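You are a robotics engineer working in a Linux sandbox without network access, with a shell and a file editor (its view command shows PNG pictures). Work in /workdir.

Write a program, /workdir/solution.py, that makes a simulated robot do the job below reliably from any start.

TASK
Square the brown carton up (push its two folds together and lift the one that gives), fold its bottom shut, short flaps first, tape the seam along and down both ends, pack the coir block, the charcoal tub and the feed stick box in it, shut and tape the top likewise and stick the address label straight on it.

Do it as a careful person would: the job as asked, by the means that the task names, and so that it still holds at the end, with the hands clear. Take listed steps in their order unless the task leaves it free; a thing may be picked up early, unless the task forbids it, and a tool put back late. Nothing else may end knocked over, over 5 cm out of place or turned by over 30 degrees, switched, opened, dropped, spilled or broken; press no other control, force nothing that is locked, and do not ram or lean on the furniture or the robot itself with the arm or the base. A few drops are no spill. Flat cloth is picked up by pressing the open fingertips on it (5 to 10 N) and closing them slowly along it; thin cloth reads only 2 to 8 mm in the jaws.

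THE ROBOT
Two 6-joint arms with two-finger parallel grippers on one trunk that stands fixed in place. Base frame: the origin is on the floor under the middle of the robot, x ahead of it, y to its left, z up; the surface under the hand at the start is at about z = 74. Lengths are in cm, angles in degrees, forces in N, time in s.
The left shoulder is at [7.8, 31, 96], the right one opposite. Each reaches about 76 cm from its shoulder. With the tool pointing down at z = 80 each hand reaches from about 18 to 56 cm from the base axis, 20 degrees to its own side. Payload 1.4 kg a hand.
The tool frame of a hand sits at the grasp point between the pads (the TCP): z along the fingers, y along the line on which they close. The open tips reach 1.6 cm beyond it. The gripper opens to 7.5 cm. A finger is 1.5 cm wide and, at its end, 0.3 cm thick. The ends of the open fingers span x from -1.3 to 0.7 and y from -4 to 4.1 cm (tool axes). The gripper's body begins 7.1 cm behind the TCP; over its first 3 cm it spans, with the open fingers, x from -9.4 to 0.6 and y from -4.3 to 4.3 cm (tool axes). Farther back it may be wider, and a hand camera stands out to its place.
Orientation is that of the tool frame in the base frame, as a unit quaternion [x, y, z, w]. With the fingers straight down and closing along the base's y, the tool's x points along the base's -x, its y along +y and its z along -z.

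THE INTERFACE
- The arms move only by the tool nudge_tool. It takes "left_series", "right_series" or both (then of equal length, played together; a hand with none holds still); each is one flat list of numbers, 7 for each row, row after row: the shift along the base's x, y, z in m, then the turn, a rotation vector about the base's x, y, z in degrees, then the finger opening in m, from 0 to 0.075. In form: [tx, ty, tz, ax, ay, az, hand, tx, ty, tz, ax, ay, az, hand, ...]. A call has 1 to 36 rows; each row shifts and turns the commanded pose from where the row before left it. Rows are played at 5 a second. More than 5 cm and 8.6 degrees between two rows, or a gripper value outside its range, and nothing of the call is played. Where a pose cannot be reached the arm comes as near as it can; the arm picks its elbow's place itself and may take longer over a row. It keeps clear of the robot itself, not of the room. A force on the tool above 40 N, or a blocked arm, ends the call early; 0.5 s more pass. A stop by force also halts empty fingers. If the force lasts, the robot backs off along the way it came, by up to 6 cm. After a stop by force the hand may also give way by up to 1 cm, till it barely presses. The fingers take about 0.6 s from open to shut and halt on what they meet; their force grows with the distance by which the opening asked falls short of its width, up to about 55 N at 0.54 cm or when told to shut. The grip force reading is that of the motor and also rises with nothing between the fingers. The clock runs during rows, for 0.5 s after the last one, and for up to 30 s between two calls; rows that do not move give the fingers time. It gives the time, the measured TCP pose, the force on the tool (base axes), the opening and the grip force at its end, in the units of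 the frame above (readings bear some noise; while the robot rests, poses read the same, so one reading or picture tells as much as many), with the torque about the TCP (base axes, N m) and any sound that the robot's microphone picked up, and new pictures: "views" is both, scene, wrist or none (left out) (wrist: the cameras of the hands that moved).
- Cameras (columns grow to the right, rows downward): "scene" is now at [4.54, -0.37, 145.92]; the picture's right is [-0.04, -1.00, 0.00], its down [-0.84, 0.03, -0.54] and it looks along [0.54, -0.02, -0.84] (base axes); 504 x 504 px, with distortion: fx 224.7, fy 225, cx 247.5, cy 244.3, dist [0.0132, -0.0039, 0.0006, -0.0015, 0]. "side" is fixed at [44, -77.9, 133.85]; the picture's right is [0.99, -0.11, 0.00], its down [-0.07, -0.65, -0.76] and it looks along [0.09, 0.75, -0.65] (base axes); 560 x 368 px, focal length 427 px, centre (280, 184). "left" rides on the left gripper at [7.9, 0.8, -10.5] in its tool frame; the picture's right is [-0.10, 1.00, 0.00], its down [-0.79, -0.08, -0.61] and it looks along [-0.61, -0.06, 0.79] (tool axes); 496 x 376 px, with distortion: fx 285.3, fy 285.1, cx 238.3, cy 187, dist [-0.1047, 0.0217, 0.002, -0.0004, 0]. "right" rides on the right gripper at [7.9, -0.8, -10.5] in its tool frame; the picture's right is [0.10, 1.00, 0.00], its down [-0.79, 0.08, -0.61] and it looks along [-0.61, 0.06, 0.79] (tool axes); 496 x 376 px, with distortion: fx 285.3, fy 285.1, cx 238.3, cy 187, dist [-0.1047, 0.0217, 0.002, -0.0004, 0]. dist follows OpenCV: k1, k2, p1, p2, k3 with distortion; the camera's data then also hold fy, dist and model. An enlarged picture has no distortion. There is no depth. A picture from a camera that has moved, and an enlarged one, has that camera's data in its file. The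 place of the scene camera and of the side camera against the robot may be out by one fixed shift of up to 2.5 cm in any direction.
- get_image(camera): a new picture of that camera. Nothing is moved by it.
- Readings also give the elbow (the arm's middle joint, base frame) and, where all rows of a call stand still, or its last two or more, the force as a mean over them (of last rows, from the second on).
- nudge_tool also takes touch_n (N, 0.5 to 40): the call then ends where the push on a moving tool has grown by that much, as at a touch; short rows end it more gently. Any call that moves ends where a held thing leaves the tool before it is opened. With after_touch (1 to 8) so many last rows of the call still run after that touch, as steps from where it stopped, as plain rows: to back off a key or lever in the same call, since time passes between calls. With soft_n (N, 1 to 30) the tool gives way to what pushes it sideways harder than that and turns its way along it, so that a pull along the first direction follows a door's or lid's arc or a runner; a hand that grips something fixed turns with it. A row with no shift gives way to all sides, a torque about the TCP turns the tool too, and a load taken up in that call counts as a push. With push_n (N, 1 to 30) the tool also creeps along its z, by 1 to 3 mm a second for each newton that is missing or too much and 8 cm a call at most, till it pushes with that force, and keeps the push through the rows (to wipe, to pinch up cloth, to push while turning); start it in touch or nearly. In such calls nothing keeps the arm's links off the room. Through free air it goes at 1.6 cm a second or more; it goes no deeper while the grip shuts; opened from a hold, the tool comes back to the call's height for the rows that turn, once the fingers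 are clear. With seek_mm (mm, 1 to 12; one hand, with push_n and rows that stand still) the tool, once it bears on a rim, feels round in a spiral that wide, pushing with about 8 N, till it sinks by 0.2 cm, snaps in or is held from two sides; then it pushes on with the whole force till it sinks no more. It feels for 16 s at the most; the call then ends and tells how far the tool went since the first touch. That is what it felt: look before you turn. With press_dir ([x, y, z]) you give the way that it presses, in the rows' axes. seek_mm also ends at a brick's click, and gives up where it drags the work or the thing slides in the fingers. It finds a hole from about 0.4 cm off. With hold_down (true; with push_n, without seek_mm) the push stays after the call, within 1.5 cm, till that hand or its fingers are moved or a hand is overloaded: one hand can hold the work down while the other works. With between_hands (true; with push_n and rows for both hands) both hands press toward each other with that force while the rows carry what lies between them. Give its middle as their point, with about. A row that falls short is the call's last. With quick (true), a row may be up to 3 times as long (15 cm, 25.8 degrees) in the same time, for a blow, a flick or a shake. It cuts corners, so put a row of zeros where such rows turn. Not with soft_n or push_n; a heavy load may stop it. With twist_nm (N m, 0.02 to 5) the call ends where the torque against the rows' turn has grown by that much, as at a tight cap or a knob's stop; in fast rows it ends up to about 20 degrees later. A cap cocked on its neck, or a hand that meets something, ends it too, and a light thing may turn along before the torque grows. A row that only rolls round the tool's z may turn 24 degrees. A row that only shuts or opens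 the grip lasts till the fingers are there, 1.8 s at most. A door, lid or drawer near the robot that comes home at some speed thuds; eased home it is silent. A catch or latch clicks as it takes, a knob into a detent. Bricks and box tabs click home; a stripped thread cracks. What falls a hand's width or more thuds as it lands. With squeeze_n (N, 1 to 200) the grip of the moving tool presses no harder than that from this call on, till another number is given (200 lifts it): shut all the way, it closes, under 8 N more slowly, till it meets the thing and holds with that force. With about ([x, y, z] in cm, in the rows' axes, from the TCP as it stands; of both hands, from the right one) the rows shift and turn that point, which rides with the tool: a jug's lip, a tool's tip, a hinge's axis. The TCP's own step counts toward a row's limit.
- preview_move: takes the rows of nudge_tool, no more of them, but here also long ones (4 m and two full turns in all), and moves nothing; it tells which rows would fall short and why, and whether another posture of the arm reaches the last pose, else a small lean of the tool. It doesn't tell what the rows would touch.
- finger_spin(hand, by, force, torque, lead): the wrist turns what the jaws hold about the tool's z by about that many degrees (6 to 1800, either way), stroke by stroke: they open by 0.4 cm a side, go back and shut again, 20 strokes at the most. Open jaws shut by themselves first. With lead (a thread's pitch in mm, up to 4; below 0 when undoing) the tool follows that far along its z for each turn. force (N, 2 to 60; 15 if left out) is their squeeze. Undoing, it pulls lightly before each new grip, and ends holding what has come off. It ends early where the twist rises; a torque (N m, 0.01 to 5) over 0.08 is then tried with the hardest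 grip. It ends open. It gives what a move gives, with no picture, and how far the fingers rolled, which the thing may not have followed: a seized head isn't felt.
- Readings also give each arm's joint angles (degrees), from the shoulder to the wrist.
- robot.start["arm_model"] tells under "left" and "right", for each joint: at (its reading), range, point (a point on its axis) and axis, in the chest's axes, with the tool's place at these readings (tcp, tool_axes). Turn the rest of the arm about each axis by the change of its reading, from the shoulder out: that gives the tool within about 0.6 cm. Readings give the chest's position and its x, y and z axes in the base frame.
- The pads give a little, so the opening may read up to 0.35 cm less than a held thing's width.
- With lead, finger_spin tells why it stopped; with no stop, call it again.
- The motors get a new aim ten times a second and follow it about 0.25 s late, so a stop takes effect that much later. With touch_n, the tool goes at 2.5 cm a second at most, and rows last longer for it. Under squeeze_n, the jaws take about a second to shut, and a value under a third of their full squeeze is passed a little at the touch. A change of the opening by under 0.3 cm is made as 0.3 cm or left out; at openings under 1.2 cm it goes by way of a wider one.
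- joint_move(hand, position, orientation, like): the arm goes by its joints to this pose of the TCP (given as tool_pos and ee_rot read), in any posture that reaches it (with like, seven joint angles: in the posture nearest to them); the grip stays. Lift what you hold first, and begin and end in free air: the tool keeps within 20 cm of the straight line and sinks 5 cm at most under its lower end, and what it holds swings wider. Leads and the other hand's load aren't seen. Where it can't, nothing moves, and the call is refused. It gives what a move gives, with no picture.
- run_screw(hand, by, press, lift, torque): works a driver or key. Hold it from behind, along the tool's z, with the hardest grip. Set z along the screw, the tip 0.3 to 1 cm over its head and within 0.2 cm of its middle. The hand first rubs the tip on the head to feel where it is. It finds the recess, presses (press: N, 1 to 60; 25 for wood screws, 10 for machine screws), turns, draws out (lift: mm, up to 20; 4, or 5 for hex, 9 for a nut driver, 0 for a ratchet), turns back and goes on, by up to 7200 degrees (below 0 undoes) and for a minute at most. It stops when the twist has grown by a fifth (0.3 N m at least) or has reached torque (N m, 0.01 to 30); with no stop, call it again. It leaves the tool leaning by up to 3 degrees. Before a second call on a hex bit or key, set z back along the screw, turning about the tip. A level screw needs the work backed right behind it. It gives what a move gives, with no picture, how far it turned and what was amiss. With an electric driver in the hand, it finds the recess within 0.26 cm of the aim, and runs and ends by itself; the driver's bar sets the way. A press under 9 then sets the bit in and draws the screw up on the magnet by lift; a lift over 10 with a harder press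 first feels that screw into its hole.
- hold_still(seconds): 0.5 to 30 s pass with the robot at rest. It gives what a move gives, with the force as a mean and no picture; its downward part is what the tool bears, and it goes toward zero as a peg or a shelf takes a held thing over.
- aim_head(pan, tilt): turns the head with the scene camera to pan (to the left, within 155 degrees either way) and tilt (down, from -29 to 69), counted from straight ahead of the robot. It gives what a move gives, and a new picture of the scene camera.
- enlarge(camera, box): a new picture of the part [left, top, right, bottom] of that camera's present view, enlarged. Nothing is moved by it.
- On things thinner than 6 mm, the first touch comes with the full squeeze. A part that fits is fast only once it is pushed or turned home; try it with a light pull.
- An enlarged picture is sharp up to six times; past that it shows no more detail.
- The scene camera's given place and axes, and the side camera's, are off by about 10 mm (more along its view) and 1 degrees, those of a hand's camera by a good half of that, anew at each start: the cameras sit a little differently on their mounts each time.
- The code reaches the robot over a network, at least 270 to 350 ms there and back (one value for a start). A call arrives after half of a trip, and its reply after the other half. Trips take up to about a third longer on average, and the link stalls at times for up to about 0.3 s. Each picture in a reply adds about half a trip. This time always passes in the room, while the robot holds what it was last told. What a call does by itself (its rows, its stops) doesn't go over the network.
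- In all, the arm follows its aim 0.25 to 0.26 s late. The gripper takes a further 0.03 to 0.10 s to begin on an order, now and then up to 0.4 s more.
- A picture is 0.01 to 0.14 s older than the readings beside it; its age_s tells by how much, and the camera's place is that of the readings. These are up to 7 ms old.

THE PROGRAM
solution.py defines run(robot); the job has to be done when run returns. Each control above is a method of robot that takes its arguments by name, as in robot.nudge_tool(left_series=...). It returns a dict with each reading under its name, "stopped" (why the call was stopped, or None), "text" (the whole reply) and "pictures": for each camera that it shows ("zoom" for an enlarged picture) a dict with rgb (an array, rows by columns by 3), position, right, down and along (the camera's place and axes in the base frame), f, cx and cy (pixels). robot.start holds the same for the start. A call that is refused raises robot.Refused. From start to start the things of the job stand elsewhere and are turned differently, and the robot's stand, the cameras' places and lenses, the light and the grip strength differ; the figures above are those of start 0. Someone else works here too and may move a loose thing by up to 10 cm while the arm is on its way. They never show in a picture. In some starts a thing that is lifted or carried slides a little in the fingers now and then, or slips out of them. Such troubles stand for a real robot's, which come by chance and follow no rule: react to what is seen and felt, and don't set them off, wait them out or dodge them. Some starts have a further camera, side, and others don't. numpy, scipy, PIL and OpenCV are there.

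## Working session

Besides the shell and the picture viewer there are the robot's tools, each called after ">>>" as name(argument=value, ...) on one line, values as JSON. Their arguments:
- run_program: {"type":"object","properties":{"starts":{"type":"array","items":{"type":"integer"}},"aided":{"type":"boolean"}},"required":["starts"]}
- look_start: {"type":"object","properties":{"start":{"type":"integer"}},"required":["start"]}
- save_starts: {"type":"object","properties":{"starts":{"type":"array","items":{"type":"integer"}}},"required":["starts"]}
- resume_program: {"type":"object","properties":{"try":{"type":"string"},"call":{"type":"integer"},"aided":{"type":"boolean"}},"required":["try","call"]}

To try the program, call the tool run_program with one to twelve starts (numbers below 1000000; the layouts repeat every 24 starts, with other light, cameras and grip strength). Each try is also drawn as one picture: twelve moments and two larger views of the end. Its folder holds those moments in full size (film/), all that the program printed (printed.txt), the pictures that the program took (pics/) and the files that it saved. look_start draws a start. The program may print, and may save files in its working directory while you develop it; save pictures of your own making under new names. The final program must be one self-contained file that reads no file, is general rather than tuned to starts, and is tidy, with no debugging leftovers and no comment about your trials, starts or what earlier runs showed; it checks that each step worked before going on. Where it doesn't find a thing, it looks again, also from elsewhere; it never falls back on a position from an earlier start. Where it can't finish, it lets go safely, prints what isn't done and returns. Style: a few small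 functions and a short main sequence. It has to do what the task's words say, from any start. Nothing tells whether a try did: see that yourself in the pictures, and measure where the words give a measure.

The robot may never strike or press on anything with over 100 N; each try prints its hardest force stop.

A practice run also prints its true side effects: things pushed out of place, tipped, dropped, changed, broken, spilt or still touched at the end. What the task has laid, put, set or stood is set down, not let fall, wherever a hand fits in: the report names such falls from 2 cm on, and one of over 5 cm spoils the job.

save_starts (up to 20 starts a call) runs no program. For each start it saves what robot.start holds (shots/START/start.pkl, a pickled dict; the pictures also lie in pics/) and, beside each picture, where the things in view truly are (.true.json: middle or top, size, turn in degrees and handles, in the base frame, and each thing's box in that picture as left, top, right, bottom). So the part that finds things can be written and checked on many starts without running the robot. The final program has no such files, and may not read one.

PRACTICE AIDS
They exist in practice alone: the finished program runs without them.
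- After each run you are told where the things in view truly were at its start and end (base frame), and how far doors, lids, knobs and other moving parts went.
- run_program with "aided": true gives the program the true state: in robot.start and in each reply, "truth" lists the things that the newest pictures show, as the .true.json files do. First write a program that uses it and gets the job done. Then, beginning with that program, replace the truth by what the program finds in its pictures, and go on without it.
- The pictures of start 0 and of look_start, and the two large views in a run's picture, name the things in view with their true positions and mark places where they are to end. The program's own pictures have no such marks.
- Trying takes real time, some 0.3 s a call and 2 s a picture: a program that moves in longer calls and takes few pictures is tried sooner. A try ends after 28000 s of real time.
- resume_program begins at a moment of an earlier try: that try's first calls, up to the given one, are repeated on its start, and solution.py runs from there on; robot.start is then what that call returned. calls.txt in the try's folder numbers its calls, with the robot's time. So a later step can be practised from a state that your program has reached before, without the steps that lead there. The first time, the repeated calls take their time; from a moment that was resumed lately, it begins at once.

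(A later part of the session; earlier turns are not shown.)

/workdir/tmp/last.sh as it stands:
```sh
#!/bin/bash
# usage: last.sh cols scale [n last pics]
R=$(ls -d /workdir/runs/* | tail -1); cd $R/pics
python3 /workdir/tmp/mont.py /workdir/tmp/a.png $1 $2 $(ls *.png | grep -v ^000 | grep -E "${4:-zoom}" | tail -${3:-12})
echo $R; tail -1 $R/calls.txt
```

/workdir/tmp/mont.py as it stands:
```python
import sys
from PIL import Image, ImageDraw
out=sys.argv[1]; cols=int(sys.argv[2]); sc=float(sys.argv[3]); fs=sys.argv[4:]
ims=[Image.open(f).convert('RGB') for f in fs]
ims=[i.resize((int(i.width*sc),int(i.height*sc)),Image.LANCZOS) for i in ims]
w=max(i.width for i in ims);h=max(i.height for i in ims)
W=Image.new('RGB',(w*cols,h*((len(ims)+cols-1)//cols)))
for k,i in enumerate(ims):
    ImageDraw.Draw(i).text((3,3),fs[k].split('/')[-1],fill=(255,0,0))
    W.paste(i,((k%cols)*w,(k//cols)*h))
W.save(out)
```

>>> run_program(starts=[1,15], aided=true)

```text
start 1: the program ran to its end; ended at 150 s after 48 calls; force stops 0; side effects: none; picture: runs/015_start1/film.png
truly, at the start (base frame, cm): brown carton middle [43.0, -14.5, 74.2], turned -90.0 degrees; coir block middle [34.0, 3.0, 75.8], turned -2.0 degrees; brown carton inside top [38.5, -14.5, 81.8], turned -90.0 degrees; charcoal tub middle [35.0, 15.2, 76.8], turned -20.0 degrees; feed stick box middle [45.6, 13.3, 75.5], turned 180.0 degrees; address label middle [54.5, 7.0, 81.5], turned -90.0 degrees; brown carton back bottom flap middle [34.1, -29.5, 75.1], turned to 0.0 degrees (shut 90.0, open 0.0); brown carton back wall middle [43.0, -29.5, 75.1], turned to 178.0 degrees (shut 90.0, open 0.0); brown carton right bottom flap middle [34.5, -33.0, 74.4], turned to -0.0 degrees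 (shut 90.0, open 0.0); brown carton front bottom flap middle [34.1, -14.5, 74.2], turned to 0.0 degrees (shut 90.0, open 0.0); brown carton right wall middle [43.0, -33.0, 74.4], turned to 2.0 degrees (shut 90.0, open 0.0); brown carton left bottom flap middle [34.5, -11.0, 74.8], turned to 0.0 degrees (shut 90.0, open 0.0); brown carton left wall middle [43.0, -11.0, 74.8], turned to 2.0 degrees (shut 90.0, open 0.0); brown carton back top flap middle [51.9, -29.5, 75.1], turned to 0.0 degrees (shut 90.0, open 0.0); brown carton right top flap middle [51.5, -33.0, 74.4], turned to -0.0 degrees (shut 90.0, open 0.0); brown carton front top flap middle [51.9, -14.5, 74.2], turned to 0.0 degrees (shut 90.0, open 0.0)
truly, at the end (base frame, cm): brown carton middle [43.0, -14.5, 74.2], turned -90.0 degrees; coir block middle [34.0, 3.0, 75.8], turned -2.0 degrees; brown carton inside top [38.5, -14.5, 81.8], turned -90.0 degrees; charcoal tub middle [35.0, 15.2, 76.8], turned -20.0 degrees; feed stick box middle [45.6, 13.3, 75.5], turned 180.0 degrees; address label middle [54.5, 7.0, 81.5], turned -90.0 degrees; brown carton front bottom flap middle [34.1, -14.5, 74.2], turned to 0.0 degrees (shut 90.0, open 0.0); brown carton left bottom flap middle [34.5, -11.0, 74.8], turned to 0.0 degrees (shut 90.0, open 0.0); brown carton back bottom flap middle [34.1, -29.5, 75.1], turned to 0.0 degrees (shut 90.0, open 0.0); green tape gun middle [44.7, -50.2, 76.9], turned 4.0 degrees; brown carton left wall middle [43.0, -11.0, 74.8], turned to 2.0 degrees (shut 90.0, open 0.0); brown carton right bottom flap middle [34.5, -33.0, 74.4], turned to -0.0 degrees (shut 90.0, open 0.0); brown carton back wall middle [43.0, -29.5, 75.1], turned to 178.0 degrees (shut 90.0, open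 0.0); brown carton right wall middle [43.0, -33.0, 74.4], turned to 2.0 degrees (shut 90.0, open 0.0); brown carton left top flap middle [51.5, -11.0, 74.8], turned to 0.0 degrees (shut 90.0, open 0.0); brown carton front top flap middle [51.9, -14.5, 74.2], turned to 0.0 degrees (shut 90.0, open 0.0)
truly, parts that move: brown carton back bottom flap turns from 90 (shut) to 0 (open) degrees: 0 at the start, 0 to 0 on the way, 0 at the end; brown carton back wall turns from 90 (shut) to 0 (open) degrees: 178 at the start, 178 to 178 on the way, 178 at the end; brown carton right bottom flap turns from 90 (shut) to 0 (open) degrees: -0 at the start, -0 to -0 on the way, -0 at the end; brown carton front bottom flap turns from 90 (shut) to 0 (open) degrees: 0 at the start, 0 to 0 on the way, 0 at the end; brown carton right wall turns from 90 (shut) to 0 (open) degrees: 2 at the start, 2 to 2 on the way, 2 at the end; brown carton left bottom flap turns from 90 (shut) to 0 (open) degrees: 0 at the start, 0 to 0 on the way, 0 at the end; brown carton left wall turns from 90 (shut) to 0 (open) degrees: 2 at the start, 2 to 2 on the way, 2 at the end; brown carton back top flap turns from 90 (shut) to 0 (open) degrees: 0 at the start, 0 to 0 on the way, 0 at the end
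7.2 ] err [ 0.12  0.04 -0.12] [-0.2 -0.1 -0.1] F [3.0, -0.3, 0.9] w 7.5 
 r t82 pos [ 29.95 -47.96  95.88] err [-0.05  0.04 -0.12] [ 0.2 -0.3 -0.3] F [-2.1, 2.7, -1.8] w 7.5 
 l t85 pos [29.64 10.09 95.67] err [-0.36  0.09 -0.33] [-0.2  0.6 -0.3] F [-3.3, 2.4, -1.1] w 7.5 
 l t88 pos [34.28 -9.04 90.97] err [ 0.15  0.14 -0.03] [ 0.  -0.3 -0.2] F [2.3, -0.7, -0.1] w 7.5 
 l t91 pos [ 35.79 -10.03  92.76] err [ 0.08 -0.06  0.  ] [-0.3  0.2 -0. ] F [-1.5, 0.7, -0.8] w 7.5 
 l t94 pos [ 28.4  -13.37  96.14] err [ 0.03  0.06 -0.03] [-0.3  0.  -0.3] F [-2.1, 3.2, -0.7] w 7.5 
 l t97 pos [ 28.23 -16.27  96.54] err [ 0.11 -0.04 -0.08] [ 0.1 -0.2 -0.2] F [0.7, -1.7, 0.7] w 7.5 
 l t100 pos [ 27.87 -13.2   99.91] err [ 0.03 -0.13  0.04] [ 0.1 -0.1 -0.2] F [1.5, -1.6, 0.9] w 7.5 
 l t102 pos [ 31.34 -16.26  92.13] err [ 0.06 -0.18 -0.1 ] [-0.1  0.3  0. ] F [-1.5, 2.9, -0.1] w 7.5 
 l t105 pos [31.48 -7.36 98.46] err [ 0.08 -0.07 -0.13] [ 0.1 -0.2  0.1] F [-0.4, 0.2, -1.3] w 7.5 
 l t108 pos [ 28.2  -12.79  95.65] err [ 0.02 -0.   -0.05] [-0.   0.2 -0.3] F [2.5, -1.9, -0.1] w 7.5 
 l t111 pos [ 30.43 -20.85  93.52] err [ 0.03 -0.09 -0.06] [-0.4 -0.3 -0.3] F [-2.6, 4.9, -0.9] w 7.5 
 l t114 pos [40.41 -8.7  98.06] err [ 0.01 -0.15  0.09] [0.4 0.2 0. ] F [1.3, -0.4, -0.8] w 7.5 
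 l t118 pos [ 34.3  -14.38  91.36] err [-0.1  -0.19  0.13] [-0.4  0.1  0.1] F [-2.9, 3.6, -0.1] w 7.5 
 l t122 pos [38.42 -8.2  98.92] err [-0.01 -0.02 -0.3 ] [ 0.1 -0.3 -0. ] F [0.2, 0.1, -0.3] w 7.5 
 l t125 pos [ 33.32 -17.88  89.64] err [-0.01 -0.13  0.03] [-0.3 -0.2 -0.1] F [-1.3, 2.6, -0.7] w 7.5 
 l t128 pos [ 38.22 -11.28  89.77] err [ 0.01 -0.12 -0.11] [ 0.2 -0.3  0.2] F [1.9, -1.6, -1.2] w 7.5 
 l t130 pos [ 32.25 -20.51  97.68] err [ 0.09 -0.15 -0.02] [-0.2 -0.1 -0.3] F [-2.2, 2.3, -0.2] w 7.5 
 l t133 pos [41.35 -9.78 94.93] err [0.15 0.07 0.15] [ 0.2 -0.1  0.3] F [-1.5, 0.7, 0.2] w 7.5 
 l t136 pos [31.33 -9.97 91.41] err [ 0.14 -0.16  0.08] [-0.4  0.2 -0. ] F [2.1, -1.6, -0.9] w 7.5 
 l t139 pos [ 37.28 -13.16  93.16] err [ 0.24 -0.03  0.25] [-0.  -0.4  0. ] F [-2.1, 1.4, -0.5] w 7.5 
 l t142 pos [28.08 -6.35 97.78] err [ 0.13 -0.19  0.25] [-0.1  0.1 -0.3] F [1.3, -0.8, -0.1] w 7.5 
 l t144 pos [40.59 -8.66 90.84] err [-0.1  -0.21  0.19] [-0.1 -0.3  0. ] F [0.2, 0.8, -0.5] w 7.5 
 l t147 pos [ 26.29 -13.68  97.3 ] err [-0.06  0.01 -0.24] [-0.1  0.2 -0.5] F [-0.9, 1.9, -2.5] w 7.5 
 l t150 pos [ 33.5  -16.86  95.34] err [-0.02 -0.21  0.1 ] [-0.  -0.1  0. ] F [-2.0, 2.3, 0.6] w 7.5

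start 15: the program ran to its end; ended at 150 s after 48 calls; force stops 0; side effects: none; picture: runs/015_start15/film.png
truly, at the start (base frame, cm): brown carton middle [43.0, -9.5, 74.2], turned -90.0 degrees; coir block middle [34.0, 8.0, 75.8], turned -2.0 degrees; brown carton inside top [38.5, -9.5, 81.8], turned -90.0 degrees; charcoal tub middle [30.6, 17.8, 76.8], turned 121.0 degrees; feed stick box middle [45.0, 12.5, 75.5], turned -94.0 degrees; address label middle [54.5, 12.0, 81.5], turned -90.0 degrees; brown carton front bottom flap middle [34.1, -9.5, 74.2], turned to 0.0 degrees (shut 90.0, open 0.0); brown carton left bottom flap middle [34.5, -6.0, 74.8], turned to 0.0 degrees (shut 90.0, open 0.0); brown carton back bottom flap middle [34.1, -24.5, 75.1], turned to 0.0 degrees (shut 90.0, open 0.0); brown carton left wall middle [43.0, -6.0, 74.8], turned to 2.0 degrees (shut 90.0, open 0.0); brown carton right bottom flap middle [34.5, -28.0, 74.4], turned to -0.0 degrees (shut 90.0, open 0.0); brown carton back wall middle [43.0, -24.5, 75.1], turned to 178.0 degrees (shut 90.0, open 0.0); brown carton right wall middle [43.0, -28.0, 74.4], turned to 2.0 degrees (shut 90.0, open 0.0); brown carton left top flap middle [51.5, -6.0, 74.8], turned to 0.0 degrees (shut 90.0, open 0.0); brown carton front top flap middle [51.9, -9.5, 74.2], turned to 0.0 degrees (shut 90.0, open 0.0); label feeder middle [57.1, 12.0, 77.7], turned -90.0 degrees
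truly, at the end (base frame, cm): brown carton middle [43.0, -9.5, 74.2], turned -90.0 degrees; coir block middle [34.0, 8.0, 75.8], turned -2.0 degrees; brown carton inside top [38.5, -9.5, 81.8], turned -90.0 degrees; charcoal tub middle [30.6, 17.8, 76.8], turned 121.0 degrees; feed stick box middle [45.0, 12.5, 75.5], turned -94.0 degrees; address label middle [54.5, 12.0, 81.5], turned -90.0 degrees; brown carton left bottom flap middle [34.5, -6.0, 74.8], turned to 0.0 degrees (shut 90.0, open 0.0); brown carton front bottom flap middle [34.1, -9.5, 74.2], turned to 0.0 degrees (shut 90.0, open 0.0); brown carton left wall middle [43.0, -6.0, 74.8], turned to 2.0 degrees (shut 90.0, open 0.0); brown carton back bottom flap middle [34.1, -24.5, 75.1], turned to 0.0 degrees (shut 90.0, open 0.0); brown carton back wall middle [43.0, -24.5, 75.1], turned to 178.0 degrees (shut 90.0, open 0.0); brown carton left top flap middle [51.5, -6.0, 74.8], turned to 0.0 degrees (shut 90.0, open 0.0); brown carton front top flap middle [51.9, -9.5, 74.2], turned to 0.0 degrees (shut 90.0, open 0.0); brown carton right bottom flap middle [34.5, -28.0, 74.4], turned to -0.0 degrees (shut 90.0, open 0.0); green tape gun middle [44.7, -45.2, 76.9], turned 4.0 degrees; brown carton right wall middle [43.0, -28.0, 74.4], turned to 2.0 degrees (shut 90.0, open 0.0)
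truly, parts that move: brown carton front bottom flap turns from 90 (shut) to 0 (open) degrees: 0 at the start, 0 to 0 on the way, 0 at the end; brown carton left bottom flap turns from 90 (shut) to 0 (open) degrees: 0 at the start, 0 to 0 on the way, 0 at the end; brown carton back bottom flap turns from 90 (shut) to 0 (open) degrees: 0 at the start, 0 to 0 on the way, 0 at the end; brown carton left wall turns from 90 (shut) to 0 (open) degrees: 2 at the start, 2 to 2 on the way, 2 at the end; brown carton right bottom flap turns from 90 (shut) to 0 (open) degrees: -0 at the start, -0 to -0 on the way, -0 at the end; brown carton back wall turns from 90 (shut) to 0 (open) degrees: 178 at the start, 178 to 178 on the way, 178 at the end; brown carton right wall turns from 90 (shut) to 0 (open) degrees: 2 at the start, 2 to 2 on the way, 2 at the end; brown carton left top flap turns from 90 (shut) to 0 (open) degrees: 0 at the start, 0 to 0 on the way, 0 at the end
22.18  94.64] err [-0.04 -0.   -0.06] [-0.1 -0.   0.1] F [-3.1, 2.2, -0.3] w 7.49 
 r t77 pos [ 30.09 -47.79  95.85] err [ 0.09  0.21 -0.15] [-0.1 -0.2  0. ] F [3.8, -2.0, 1.4] w 7.49 
 l t80 pos [29.92  9.83 95.95] err [-0.08 -0.17 -0.05] [-0.5  0.1 -0.1] F [-3.3, 2.6, -0.8] w 7.49 
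 l t84 pos [32.13 -7.54 92.77] err [-0.14  0.04  0.04] [-0.3  0.2  0.2] F [-0.8, 3.7, 0.0] w 7.49 
 l t87 pos [40.56 -6.47 93.18] err [-0.05 -0.02 -0.11] [ 0.1 -0.1  0.3] F [0.0, -0.4, -1.5] w 7.49 
 l t90 pos [ 33.47 -18.42  89.77] err [ 0.02 -0.05 -0.05] [-0.8  0.1  0.1] F [-0.6, 4.7, 0.3] w 7.49 
 l t95 pos [ 38.63 -10.58  89.1 ] err [-0.01  0.05 -0.05] [ 0.2  0.2 -0.2] F [-3.0, 5.1, -1.3] w 7.49 
 l t98 pos [38.7  -7.91 93.24] err [-0.   -0.01 -0.02] [ 0.1  0.4 -0.1] F [1.8, -2.9, 0.4] w 7.49 
 l t100 pos [39.29 -6.45 97.61] err [-0.05 -0.05  0.16] [ 0.1  0.  -0.2] F [-2.3, 3.8, -1.1] w 7.49 
 l t104 pos [37.31 -5.7  91.42] err [-0.11 -0.08  0.13] [ 0.  -0.   0.1] F [-1.6, 2.2, -0.8] w 7.49 
 l t108 pos [35.61 -5.03 92.76] err [-0.1  -0.06  0.  ] [ 0.3 -0.1 -0.2] F [2.5, -2.5, 0.8] w 7.49 
 l t111 pos [28.33 -8.62 96.14] err [-0.04 -0.19 -0.03] [-0.1  0.1 -0.1] F [-0.8, 1.7, -0.2] w 7.49 
 l t114 pos [ 28.02 -11.23  96.51] err [-0.1  -0.   -0.11] [ 0.5 -0.1 -0.2] F [0.8, -2.8, 0.5] w 7.49 
 l t117 pos [27.83 -8.17 99.88] err [-0.01 -0.1   0.01] [-0.   0.1 -0.1] F [2.1, -2.4, 1.1] w 7.49 
 l t120 pos [45.36 -8.77 97.53] err [-0.01  0.04  0.18] [ 0.1 -0.3 -0.1] F [0.6, 0.7, 0.8] w 7.49 
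 l t122 pos [ 34.81 -15.27  98.09] err [-0.13 -0.19  0.13] [-0.2  0.2  0. ] F [-3.9, 4.0, -2.1] w 7.49 
 l t125 pos [32.75 -7.01 93.51] err [-0.08 -0.08  0.01] [0.3 0.4 0.3] F [2.9, -0.9, -0.2] w 7.49 
 l t128 pos [ 31.17 -11.2   92.4 ] err [-0.11 -0.12  0.17] [-0.4 -0.1  0.2] F [-1.6, 1.3, 0.3] w 7.49 
 l t130 pos [31.43 -2.41 98.71] err [ 0.03 -0.12  0.12] [ 0.3 -0.1  0.2] F [-2.5, 1.1, -0.9] w 7.49 
 l t133 pos [28.07 -7.91 95.7 ] err [-0.11 -0.12  0.  ] [-0.   0.3 -0.1] F [3.1, -1.7, 0.1] w 7.49 
 l t138 pos [27.93 -7.99 93.86] err [-0.08 -0.09 -0.  ] [-0.3  0.1  0.2] F [-2.0, 4.3, -0.5] w 7.49 
 l t140 pos [30.81 -7.18 90.75] err [-0.05 -0.22 -0.03] [-0.1  0.2  0.3] F [1.1, -2.9, -0.1] w 7.49 
 l t143 pos [29.19 -9.58 98.05] err [-0.09 -0.05  0.05] [-0.5  0.   0.3] F [-0.9, 3.3, -0.8] w 7.49 
 l t147 pos [30.15 -7.08 93.35] err [ 0.   -0.04  0.14] [ 0.  -0.2  0.2] F [-1.0, 3.4, -1.3] w 7.49 
 l t150 pos [34.41 -9.13 91.33] err [0.01 0.06 0.1 ] [ 0.2 -0.  -0.1] F [1.4, -1.9, 1.0] w 7.49
```

```bash
cd /workdir; tmp/last.sh 8 0.45 48 png
```

```text
/workdir/runs/015_start15
48 149.9 s nudge_tool
```

View /workdir/tmp/a.png

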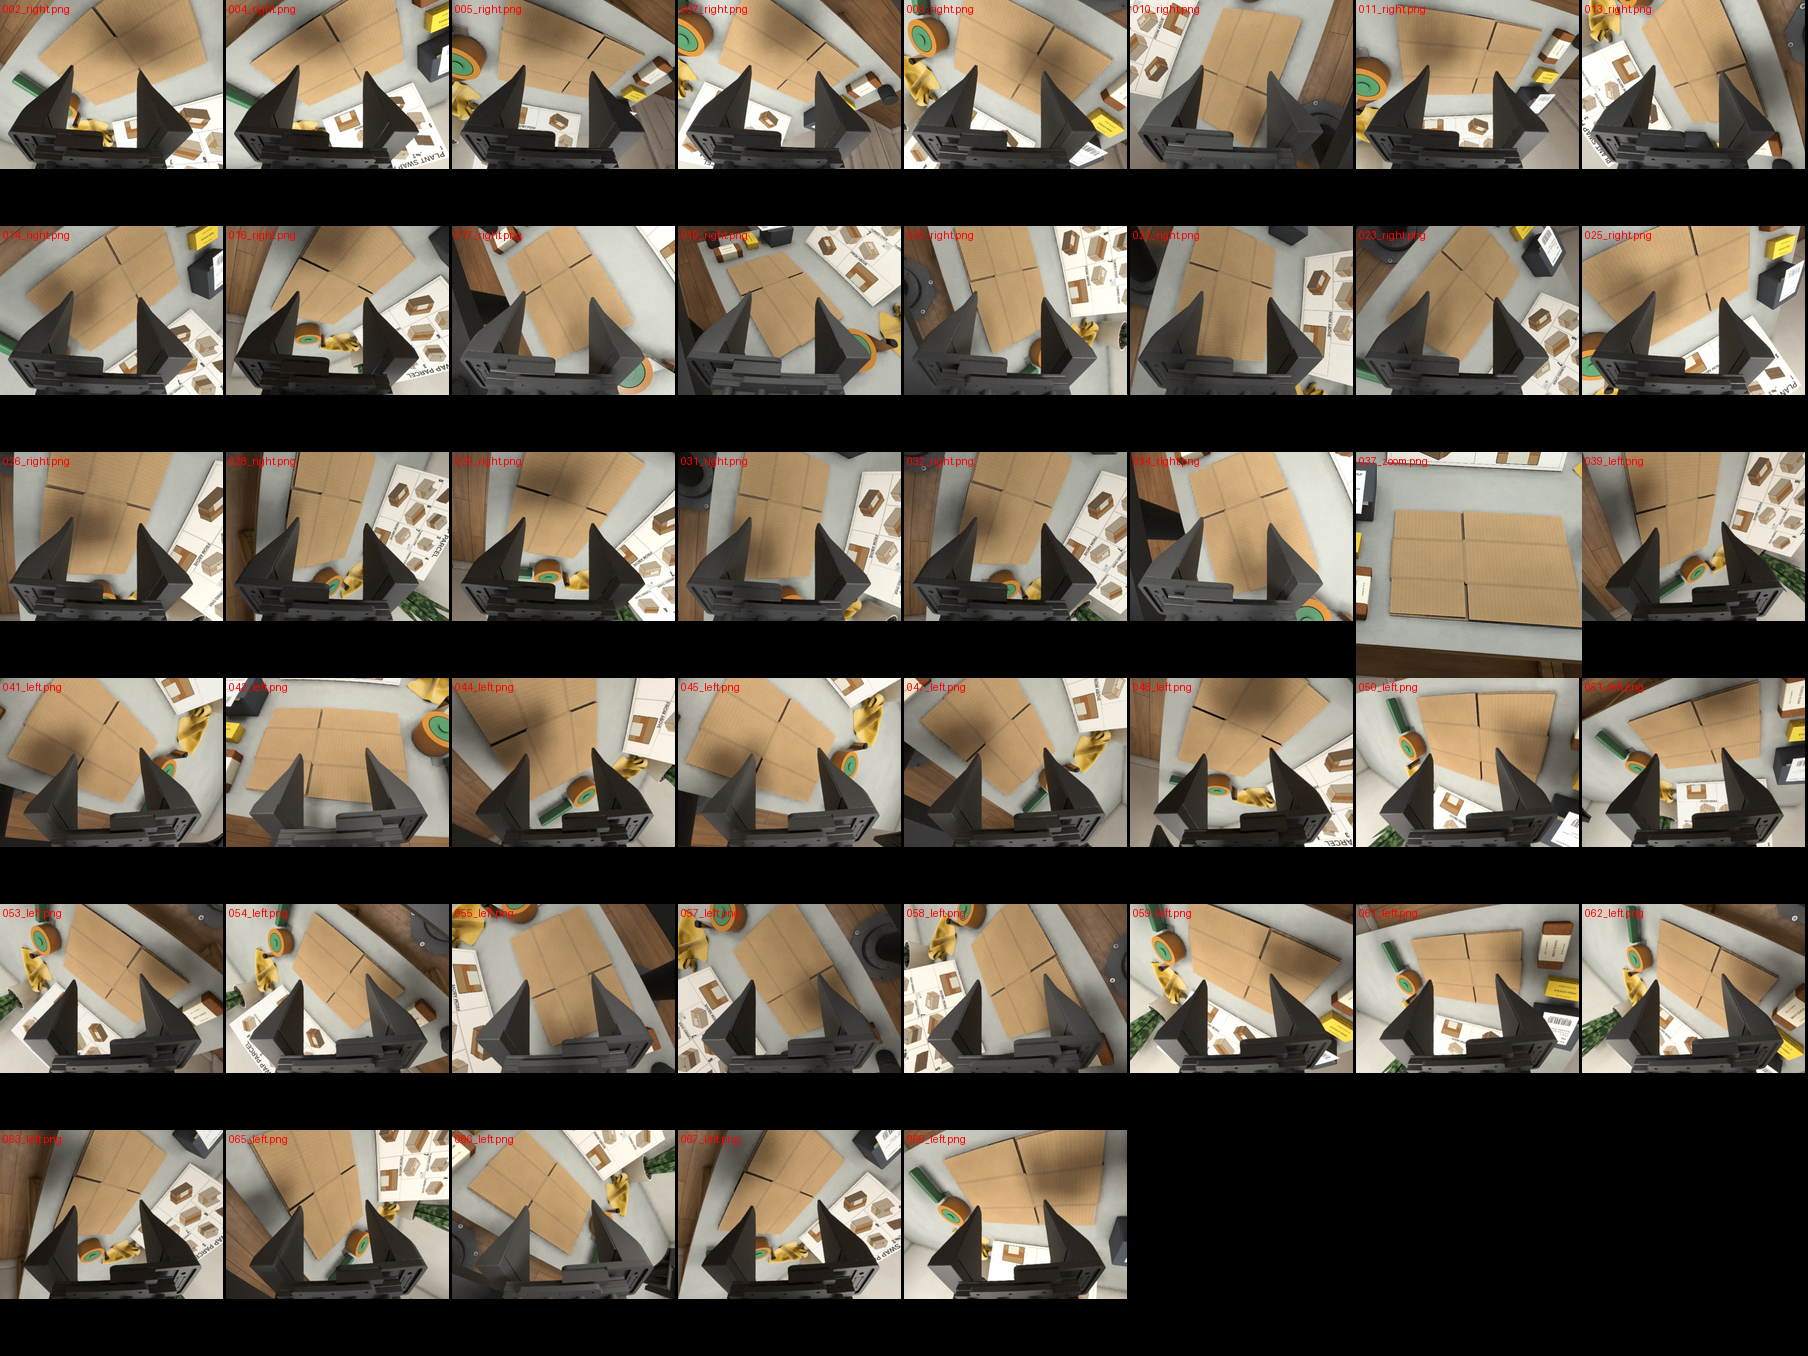

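```bash
cd /workdir && ls -R src tmp | head -60 && cat src/kin.py && cat src/dev0.py && cat src/rec.py && cat b.py
```

```text
src:
dev0.py
kin.py
rec.py

tmp:
a.png
b.png
e.py
geo.py
last.sh
mont.py
o
sum.py
t.py

tmp/o:
import time
import numpy as np
import cv2
from scipy.spatial.transform import Rotation
from scipy.optimize import least_squares

X, Y, Z = np.eye(3)
SIDE = {"left": 1.0, "right": -1.0}


def vec(*values):
    return np.array(values, float)


def unit(v):
    return np.asarray(v, float) / np.linalg.norm(v)


def rot(axis, degrees):
    return Rotation.from_rotvec(unit(axis) * np.radians(degrees)).as_matrix()


def rotvec(matrix):
    return Rotation.from_matrix(matrix).as_rotvec(degrees=True)


def from_rotvec(v):
    return Rotation.from_rotvec(v, degrees=True).as_matrix()


def heading(degrees):
    return vec(np.cos(np.radians(degrees)), np.sin(np.radians(degrees)), 0)


def bearing(v):
    return float(np.degrees(np.arctan2(v[1], v[0])))


def wrap(degrees, period=360.0):
    return (degrees + period / 2) % period - period / 2


def tool_axes(along, camera_side):
    """Tool frame with its fingers along one direction and its camera towards another."""
    z = unit(along)
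    x = unit(camera_side - z * np.dot(camera_side, z))
    return np.column_stack([x, np.cross(z, x), z])


JOINT_LOW = vec(-148, -88, 2, -88, -88, -118)
JOINT_HIGH = vec(148, 118, 175, 88, 88, 118)
WRIST_TO_TCP = vec(4.4, 0, 16.63)
UPPER, FORE, FORE_BEND, WRIST = 26.4, 25.22, 13.76, 7.4


def arm_base(hand):
    return vec(6, 30 * SIDE[hand], 96)


def arm_points(hand, q):
    """Shoulder, elbow, wrist joint, wrist centre, TCP and tool axes for joint angles."""
    out = heading(q[0])
    link = lambda angle: out * np.sin(np.radians(angle)) + Z * np.cos(np.radians(angle))
    shoulder = arm_base(hand) + 2 * out
    elbow = shoulder + UPPER * link(q[1])
    joint = elbow + FORE * link(q[1] + q[2] - FORE_BEND)
    last = link(q[1] + q[2] + q[3])
    centre = joint + WRIST * last
    side = np.cross(Z, out)
    axes = np.column_stack([np.cross(side, last), side, last]) @ rot(X, q[4]) @ rot(Z, q[5])
    return shoulder, elbow, joint, centre, centre + axes @ WRIST_TO_TCP, axes


def joints_for(hand, pos, axes):
    """Elbow-up joint angles for a tool pose, and how many degrees they keep from their limits."""
    centre = pos - axes @ WRIST_TO_TCP - arm_base(hand)
    out = heading(bearing(centre))
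    side = np.cross(Z, out)
    z = axes[:, 2]
    swing = -np.degrees(np.arcsin(np.clip(z @ side, -1, 1)))
    last = unit(z - side * (z @ side))
    pitch = np.degrees(np.arctan2(last @ out, last[2])) % 360
    if pitch > 315:
        pitch -= 360
    unrolled = np.column_stack([np.cross(side, last), side, last]) @ rot(X, swing)
    roll = bearing(unrolled.T @ axes[:, 0])
    joint = centre - WRIST * last - 2 * out
    reach = np.linalg.norm(joint)
    cosine = (reach ** 2 - UPPER ** 2 - FORE ** 2) / (2 * UPPER * FORE)
    bend = np.arccos(np.clip(cosine, -1, 1))
    lift = np.degrees(np.arctan2(joint @ out, joint[2])
                      - np.arctan2(FORE * np.sin(bend), UPPER + FORE * np.cos(bend)))
    elbow = np.degrees(bend) + FORE_BEND
    q = vec(bearing(centre), lift, elbow, pitch - lift - elbow, swing, roll)
    margin = min((q - JOINT_LOW).min(), (JOINT_HIGH - q).min(), 4 * (UPPER + FORE - 0.5 - reach))
    return q, margin

from PIL import Image
import json
np.set_printoptions(precision=2, suppress=True, linewidth=160)
class D:
    def __init__(s, robot):
        s.robot=robot; s.r=robot.start; s.cmd={}; s.grip={}
        for h in SIDE:
            s.sync(h); s.grip[h]=s.r[h+'_gripper_width']
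    def pose(s,h):
        return np.array(s.r[h+'_tool_pos']), Rotation.from_quat(s.r[h+'_ee_rot']).as_matrix()
    def sync(s,h): s.cmd[h]=s.pose(h)
    def rows(s,h,way,n):
        out=[]; p,R=s.cmd[h]
        for (p1,R1,g),k in zip(way,n):
            dp=(p1-p)/k/100; dr=rotvec(R1@R.T)/k
            out+=[list(dp)+list(dr)+[g/100]]*k
            p,R=p1,R1
        return out
    def go(s,step=3.0,turn=7.0,hold=0,tag='',**kw):
        ways={}
        for h in SIDE:
            if h in kw:
                w=kw.pop(h)
                if isinstance(w,tuple): w=[w]
                ww=[];p,R=s.cmd[h];g=s.grip[h]
                for t in w:
                    t=tuple(t)+(None,)*(3-len(t))
                    p=p if t[0] is None else np.array(t[0],float); R=R if t[1] is None else t[1]; g=g if t[2] is None else t[2]
                    ww.append((p,R,g))
                    q,m=joints_for(h,p,R)
                    if m<0: print('  !! limit',h,p,q,round(m,1))
                ways[h]=ww
        n=None
        for h,w in ways.items():
            p,R=s.cmd[h];k=[]
            for p1,R1,g in w:
                k.append(int(max(1,np.ceil(np.linalg.norm(p1-p)/step-1e-6),np.ceil(np.linalg.norm(rotvec(R1@R.T))/turn-1e-6)))); p,R=p1,R1
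            n=k if n is None else list(np.maximum(n,k))
        rows={h:s.rows(h,w,n)+[[0]*6+[w[-1][2]/100]]*hold for h,w in ways.items()}
        N=sum(n)+hold
        for a in range(0,N,36):
            s.r=s.robot.nudge_tool(**{h+'_series':[float(x) for row in rows[h][a:a+36] for x in row] for h in rows},**kw)
            if s.r['stopped'] or 'out of reach' in s.r['text']: break
        for h,w in ways.items():
            s.cmd[h]=w[-1][:2]; s.grip[h]=w[-1][2]
            p,R=s.pose(h)
            print(tag,h[0],'t%.0f'%s.r['t'],'pos',p,'err',p-s.cmd[h][0],rotvec(R@s.cmd[h][1].T).round(1),'F',s.r[h+'_wrist_force'],'w',s.r[h+'_gripper_width'],(s.r['stopped'] or '')[:75])
            if s.r['stopped'] or 'out of reach' in s.r['text']: s.sync(h)
        extra=[l for l in s.r['text'].split('\n') if not l.startswith(('stop','t:','left_','right_','chest','head')) and 'joints allow' not in l]
        if extra: print('    ',' | '.join(extra)[:400])
        return s.r
    def zoom(s,cam,centre,half,name=None):
        c=s.robot.start['pictures'][cam] if cam in s.robot.start['pictures'] and cam in('scene','side') else s.cams[cam]
        d=np.array(centre)-c['position']; u=c['cx']+c['f']*(d@c['right'])/(d@c['along']); v=c['cy']+c['f']*(d@c['down'])/(d@c['along'])
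        k=half*c['f']/(d@c['along']); H,W=c['rgb'].shape[:2]
        kx=k*W/H
        r=s.robot.enlarge(camera=cam,box=[float(max(0,u-kx)),float(max(0,v-k)),float(min(W,u+kx)),float(min(H,v+k))])
        s.truth=r.get('truth')
        return r['pictures']['zoom']
DOWN=tool_axes(-Z,-X)
def truth(d, cam='scene', show=True, names=None):
    r=d.robot.get_image(camera=cam); T={t['name']:t for t in r.get('truth') or []}
    d.T=T
    if show: tshow(T,names)
    return T
def tshow(T,names=None):
    s=[]
    for n,t in T.items():
        if 'now' in t: s.append('%s=%.0f'%(''.join(w[0] for w in n.split()[2:]).upper() if 'back' not in n else 'K'+''.join(w[0] for w in n.split()[3:]).upper(),t['now']))
        elif 'inside' in n or (names and any(k in n for k in names)): s.append('%s %s yaw%s tilt%s'%(n.split()[-1],t.get('centre',t.get('top')),t.get('yaw'),t.get('tilt')))
    print('   T:',' '.join(sorted(s)))
def touch(d,h,dirn,dist,n=5,step=0.3):
    p=d.cmd[h][0]
    return d.go(**{h:(p+unit(dirn)*dist,None)},step=step,touch_n=n,tag='touch')
CAM={'left':vec(7.9,0.8,-10.5),'right':vec(7.9,-0.8,-10.5)}
def campose(h,eye,target,fingers_side):
    """tool pose which puts the hand camera at eye looking at target"""
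    s=SIDE[h]; al=unit(vec(-0.61,-0.06*s,0.79)); dn=vec(-0.79,-0.08*s,-0.61); C=tool_axes(al,dn)
    W=tool_axes(np.array(target,float)-eye,np.array(fingers_side,float)); R=W@C.T
    return np.array(eye,float)-R@CAM[h],R
def hzoom(d,h,target,half):
    if not hasattr(d,'cams'): d.cams={}
    p,R=d.pose(h); s=SIDE[h]
    c=dict(d.robot.start['pictures'][h]); c['position']=p+R@CAM[h]
    c['along']=R@vec(-0.61,-0.06*s,0.79); c['down']=R@vec(-0.79,-0.08*s,-0.61); c['right']=R@vec(-0.1*s,1,0)
    d.cams[h]=c
    v=np.array(target,float)-c['position']; u=c['cx']+c['f']*(v@c['right'])/(v@c['along']); w=c['cy']+c['f']*(v@c['down'])/(v@c['along'])
    k=half*c['f']/(v@c['along']); kx=k*496/376
    r=d.robot.enlarge(camera=h,box=[float(max(0,u-kx)),float(max(0,w-k)),float(min(496,u+kx)),float(min(376,w+k))])
    return r['pictures']['zoom']

def jac(h,p,R):
    q,_=joints_for(h,p,R); J=np.zeros((6,6))
    for i in range(6):
        e=np.zeros(6);e[i]=0.01; a=arm_points(h,q+e); J[:3,i]=(a[4]-p)/0.01; J[3:,i]=rotvec(a[5]@R.T)/0.01
    return q,J
KP=vec(80,80,80,13,13,13)
def loaded(h,p,R,F,at=None):
    """command that makes the tool at p,R push with F (N) at point at"""
    q,J=jac(h,p,R); M=np.zeros(3) if at is None else np.cross((at-p)/100,F)
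    tau=J[:3].T@F/100*57.3+J[3:].T@M
    a=arm_points(h,q+np.degrees(tau/KP)); return a[4],a[5]
def dq(d,h):
    a=joints_for(h,*d.cmd[h])[0]-joints_for(h,*d.pose(h))[0]
    p,R=d.pose(h); q,J=jac(h,p,R); tau=-(J[:3].T@np.array(d.r[h+'_wrist_force'])/100*57.3+J[3:].T@np.array(d.r[h+'_torque']))
    print('    dq',h,a,'tau',tau,'k',(tau/np.radians(a)).round(0))

import pickle as _pk, os as _os, traceback as _tb, sys as _sys
class _Rec:
    """development only: logs the calls, and replays an earlier log up to the resume point"""
    def __init__(s, robot, old, n):
        s._r=robot; s.Refused=robot.Refused; s._n=n
        s._old=old; s._log=[]; s.start=old['start'] if old else robot.start
        s._out=_sys.stdout
        if old and n: _sys.stdout=open(_os.devnull,'w')
    def __getattr__(s,name):
        def call(**kw):
            k=len(s._log)
            if k<s._n:
                o=s._old['log'][k]
                if not _same((name,kw),o[:2]): print('REPLAY MISMATCH',k+1,name,file=s._out)
                r=o[2]
                if k+1==s._n: _sys.stdout=s._out
            else:
                try: r=getattr(s._r,name)(**kw)
                except s.Refused as e: r=('refused',str(e))
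            s._log.append((name,kw,r))
            if isinstance(r,tuple): raise s.Refused(r[1])
            return _cp(r)
        return call
def _cp(r):
    import copy; return copy.deepcopy(r)
def _same(a,b):
    if a[0]!=b[0] or set(a[1])!=set(b[1]): return False
    for k,v in a[1].items():
        w=b[1][k]
        if isinstance(v,(str,bool)) or v is None:
            if v!=w: return False
        elif np.shape(v)!=np.shape(w) or not np.allclose(v,w,atol=1e-6): return False
    return True
_run=run
def run(robot):
    old=_pk.load(open(_RESUME[0],'rb')) if _RESUME else None
    r=_Rec(robot,old,_RESUME[1] if _RESUME else 0)
    try: _run(r)
    except Exception:
        _sys.stdout=r._out; print(_tb.format_exc())
    _sys.stdout=r._out
    _pk.dump({'start':r.start,'log':r._log},open('log.pkl','wb'))
#!/usr/bin/env python3
"""b.py files... [-r RUN|last [N]] : build solution.py; with -r find first differing call and embed the resume"""
import sys,glob,pickle,io,contextlib,os
a=sys.argv[1:]; res=None
if '-r' in a:
    i=a.index('-r'); res=a[i+1:]; a=a[:i]
src=''.join(open(f).read() for f in a)
R='None'
if res:
    run=sorted(glob.glob('/workdir/runs/*'))[-1] if res[0]=='last' else glob.glob('/workdir/runs/%s*'%res[0])[0]
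    f=glob.glob(run+'/**/log.pkl',recursive=True)[0]; old=pickle.load(open(f,'rb'))
    ns={}; exec(compile(src+'\n_RESUME=None\n'+open('src/rec.py').read(),'sol','exec'),ns)
    class Stop(BaseException): pass
    class Fake:
        class Refused(Exception): pass
        start=old['start']; k=0
        def __getattr__(s,name):
            def call(**kw):
                if Fake.k>=len(old['log']) or (len(res)>1 and Fake.k>=int(res[1])) or not ns['_same']((name,kw),old['log'][Fake.k][:2]): raise Stop()
                r=old['log'][Fake.k][2]; Fake.k+=1
                if isinstance(r,tuple): raise Fake.Refused(r[1])
                return ns['_cp'](r)
            return call
    os.makedirs('/workdir/tmp/o',exist_ok=True); os.chdir('/workdir/tmp/o')
    try:
        with contextlib.redirect_stdout(io.StringIO()): ns['_run'](Fake())
    except Stop: pass
    os.chdir('/workdir')
    print('resume',os.path.basename(run),'call',Fake.k,'of',len(old['log']))
    R=repr((f,Fake.k))
open('solution.py','w').write(src+'\n_RESUME=%s\n'%R+open('src/rec.py').read())
```

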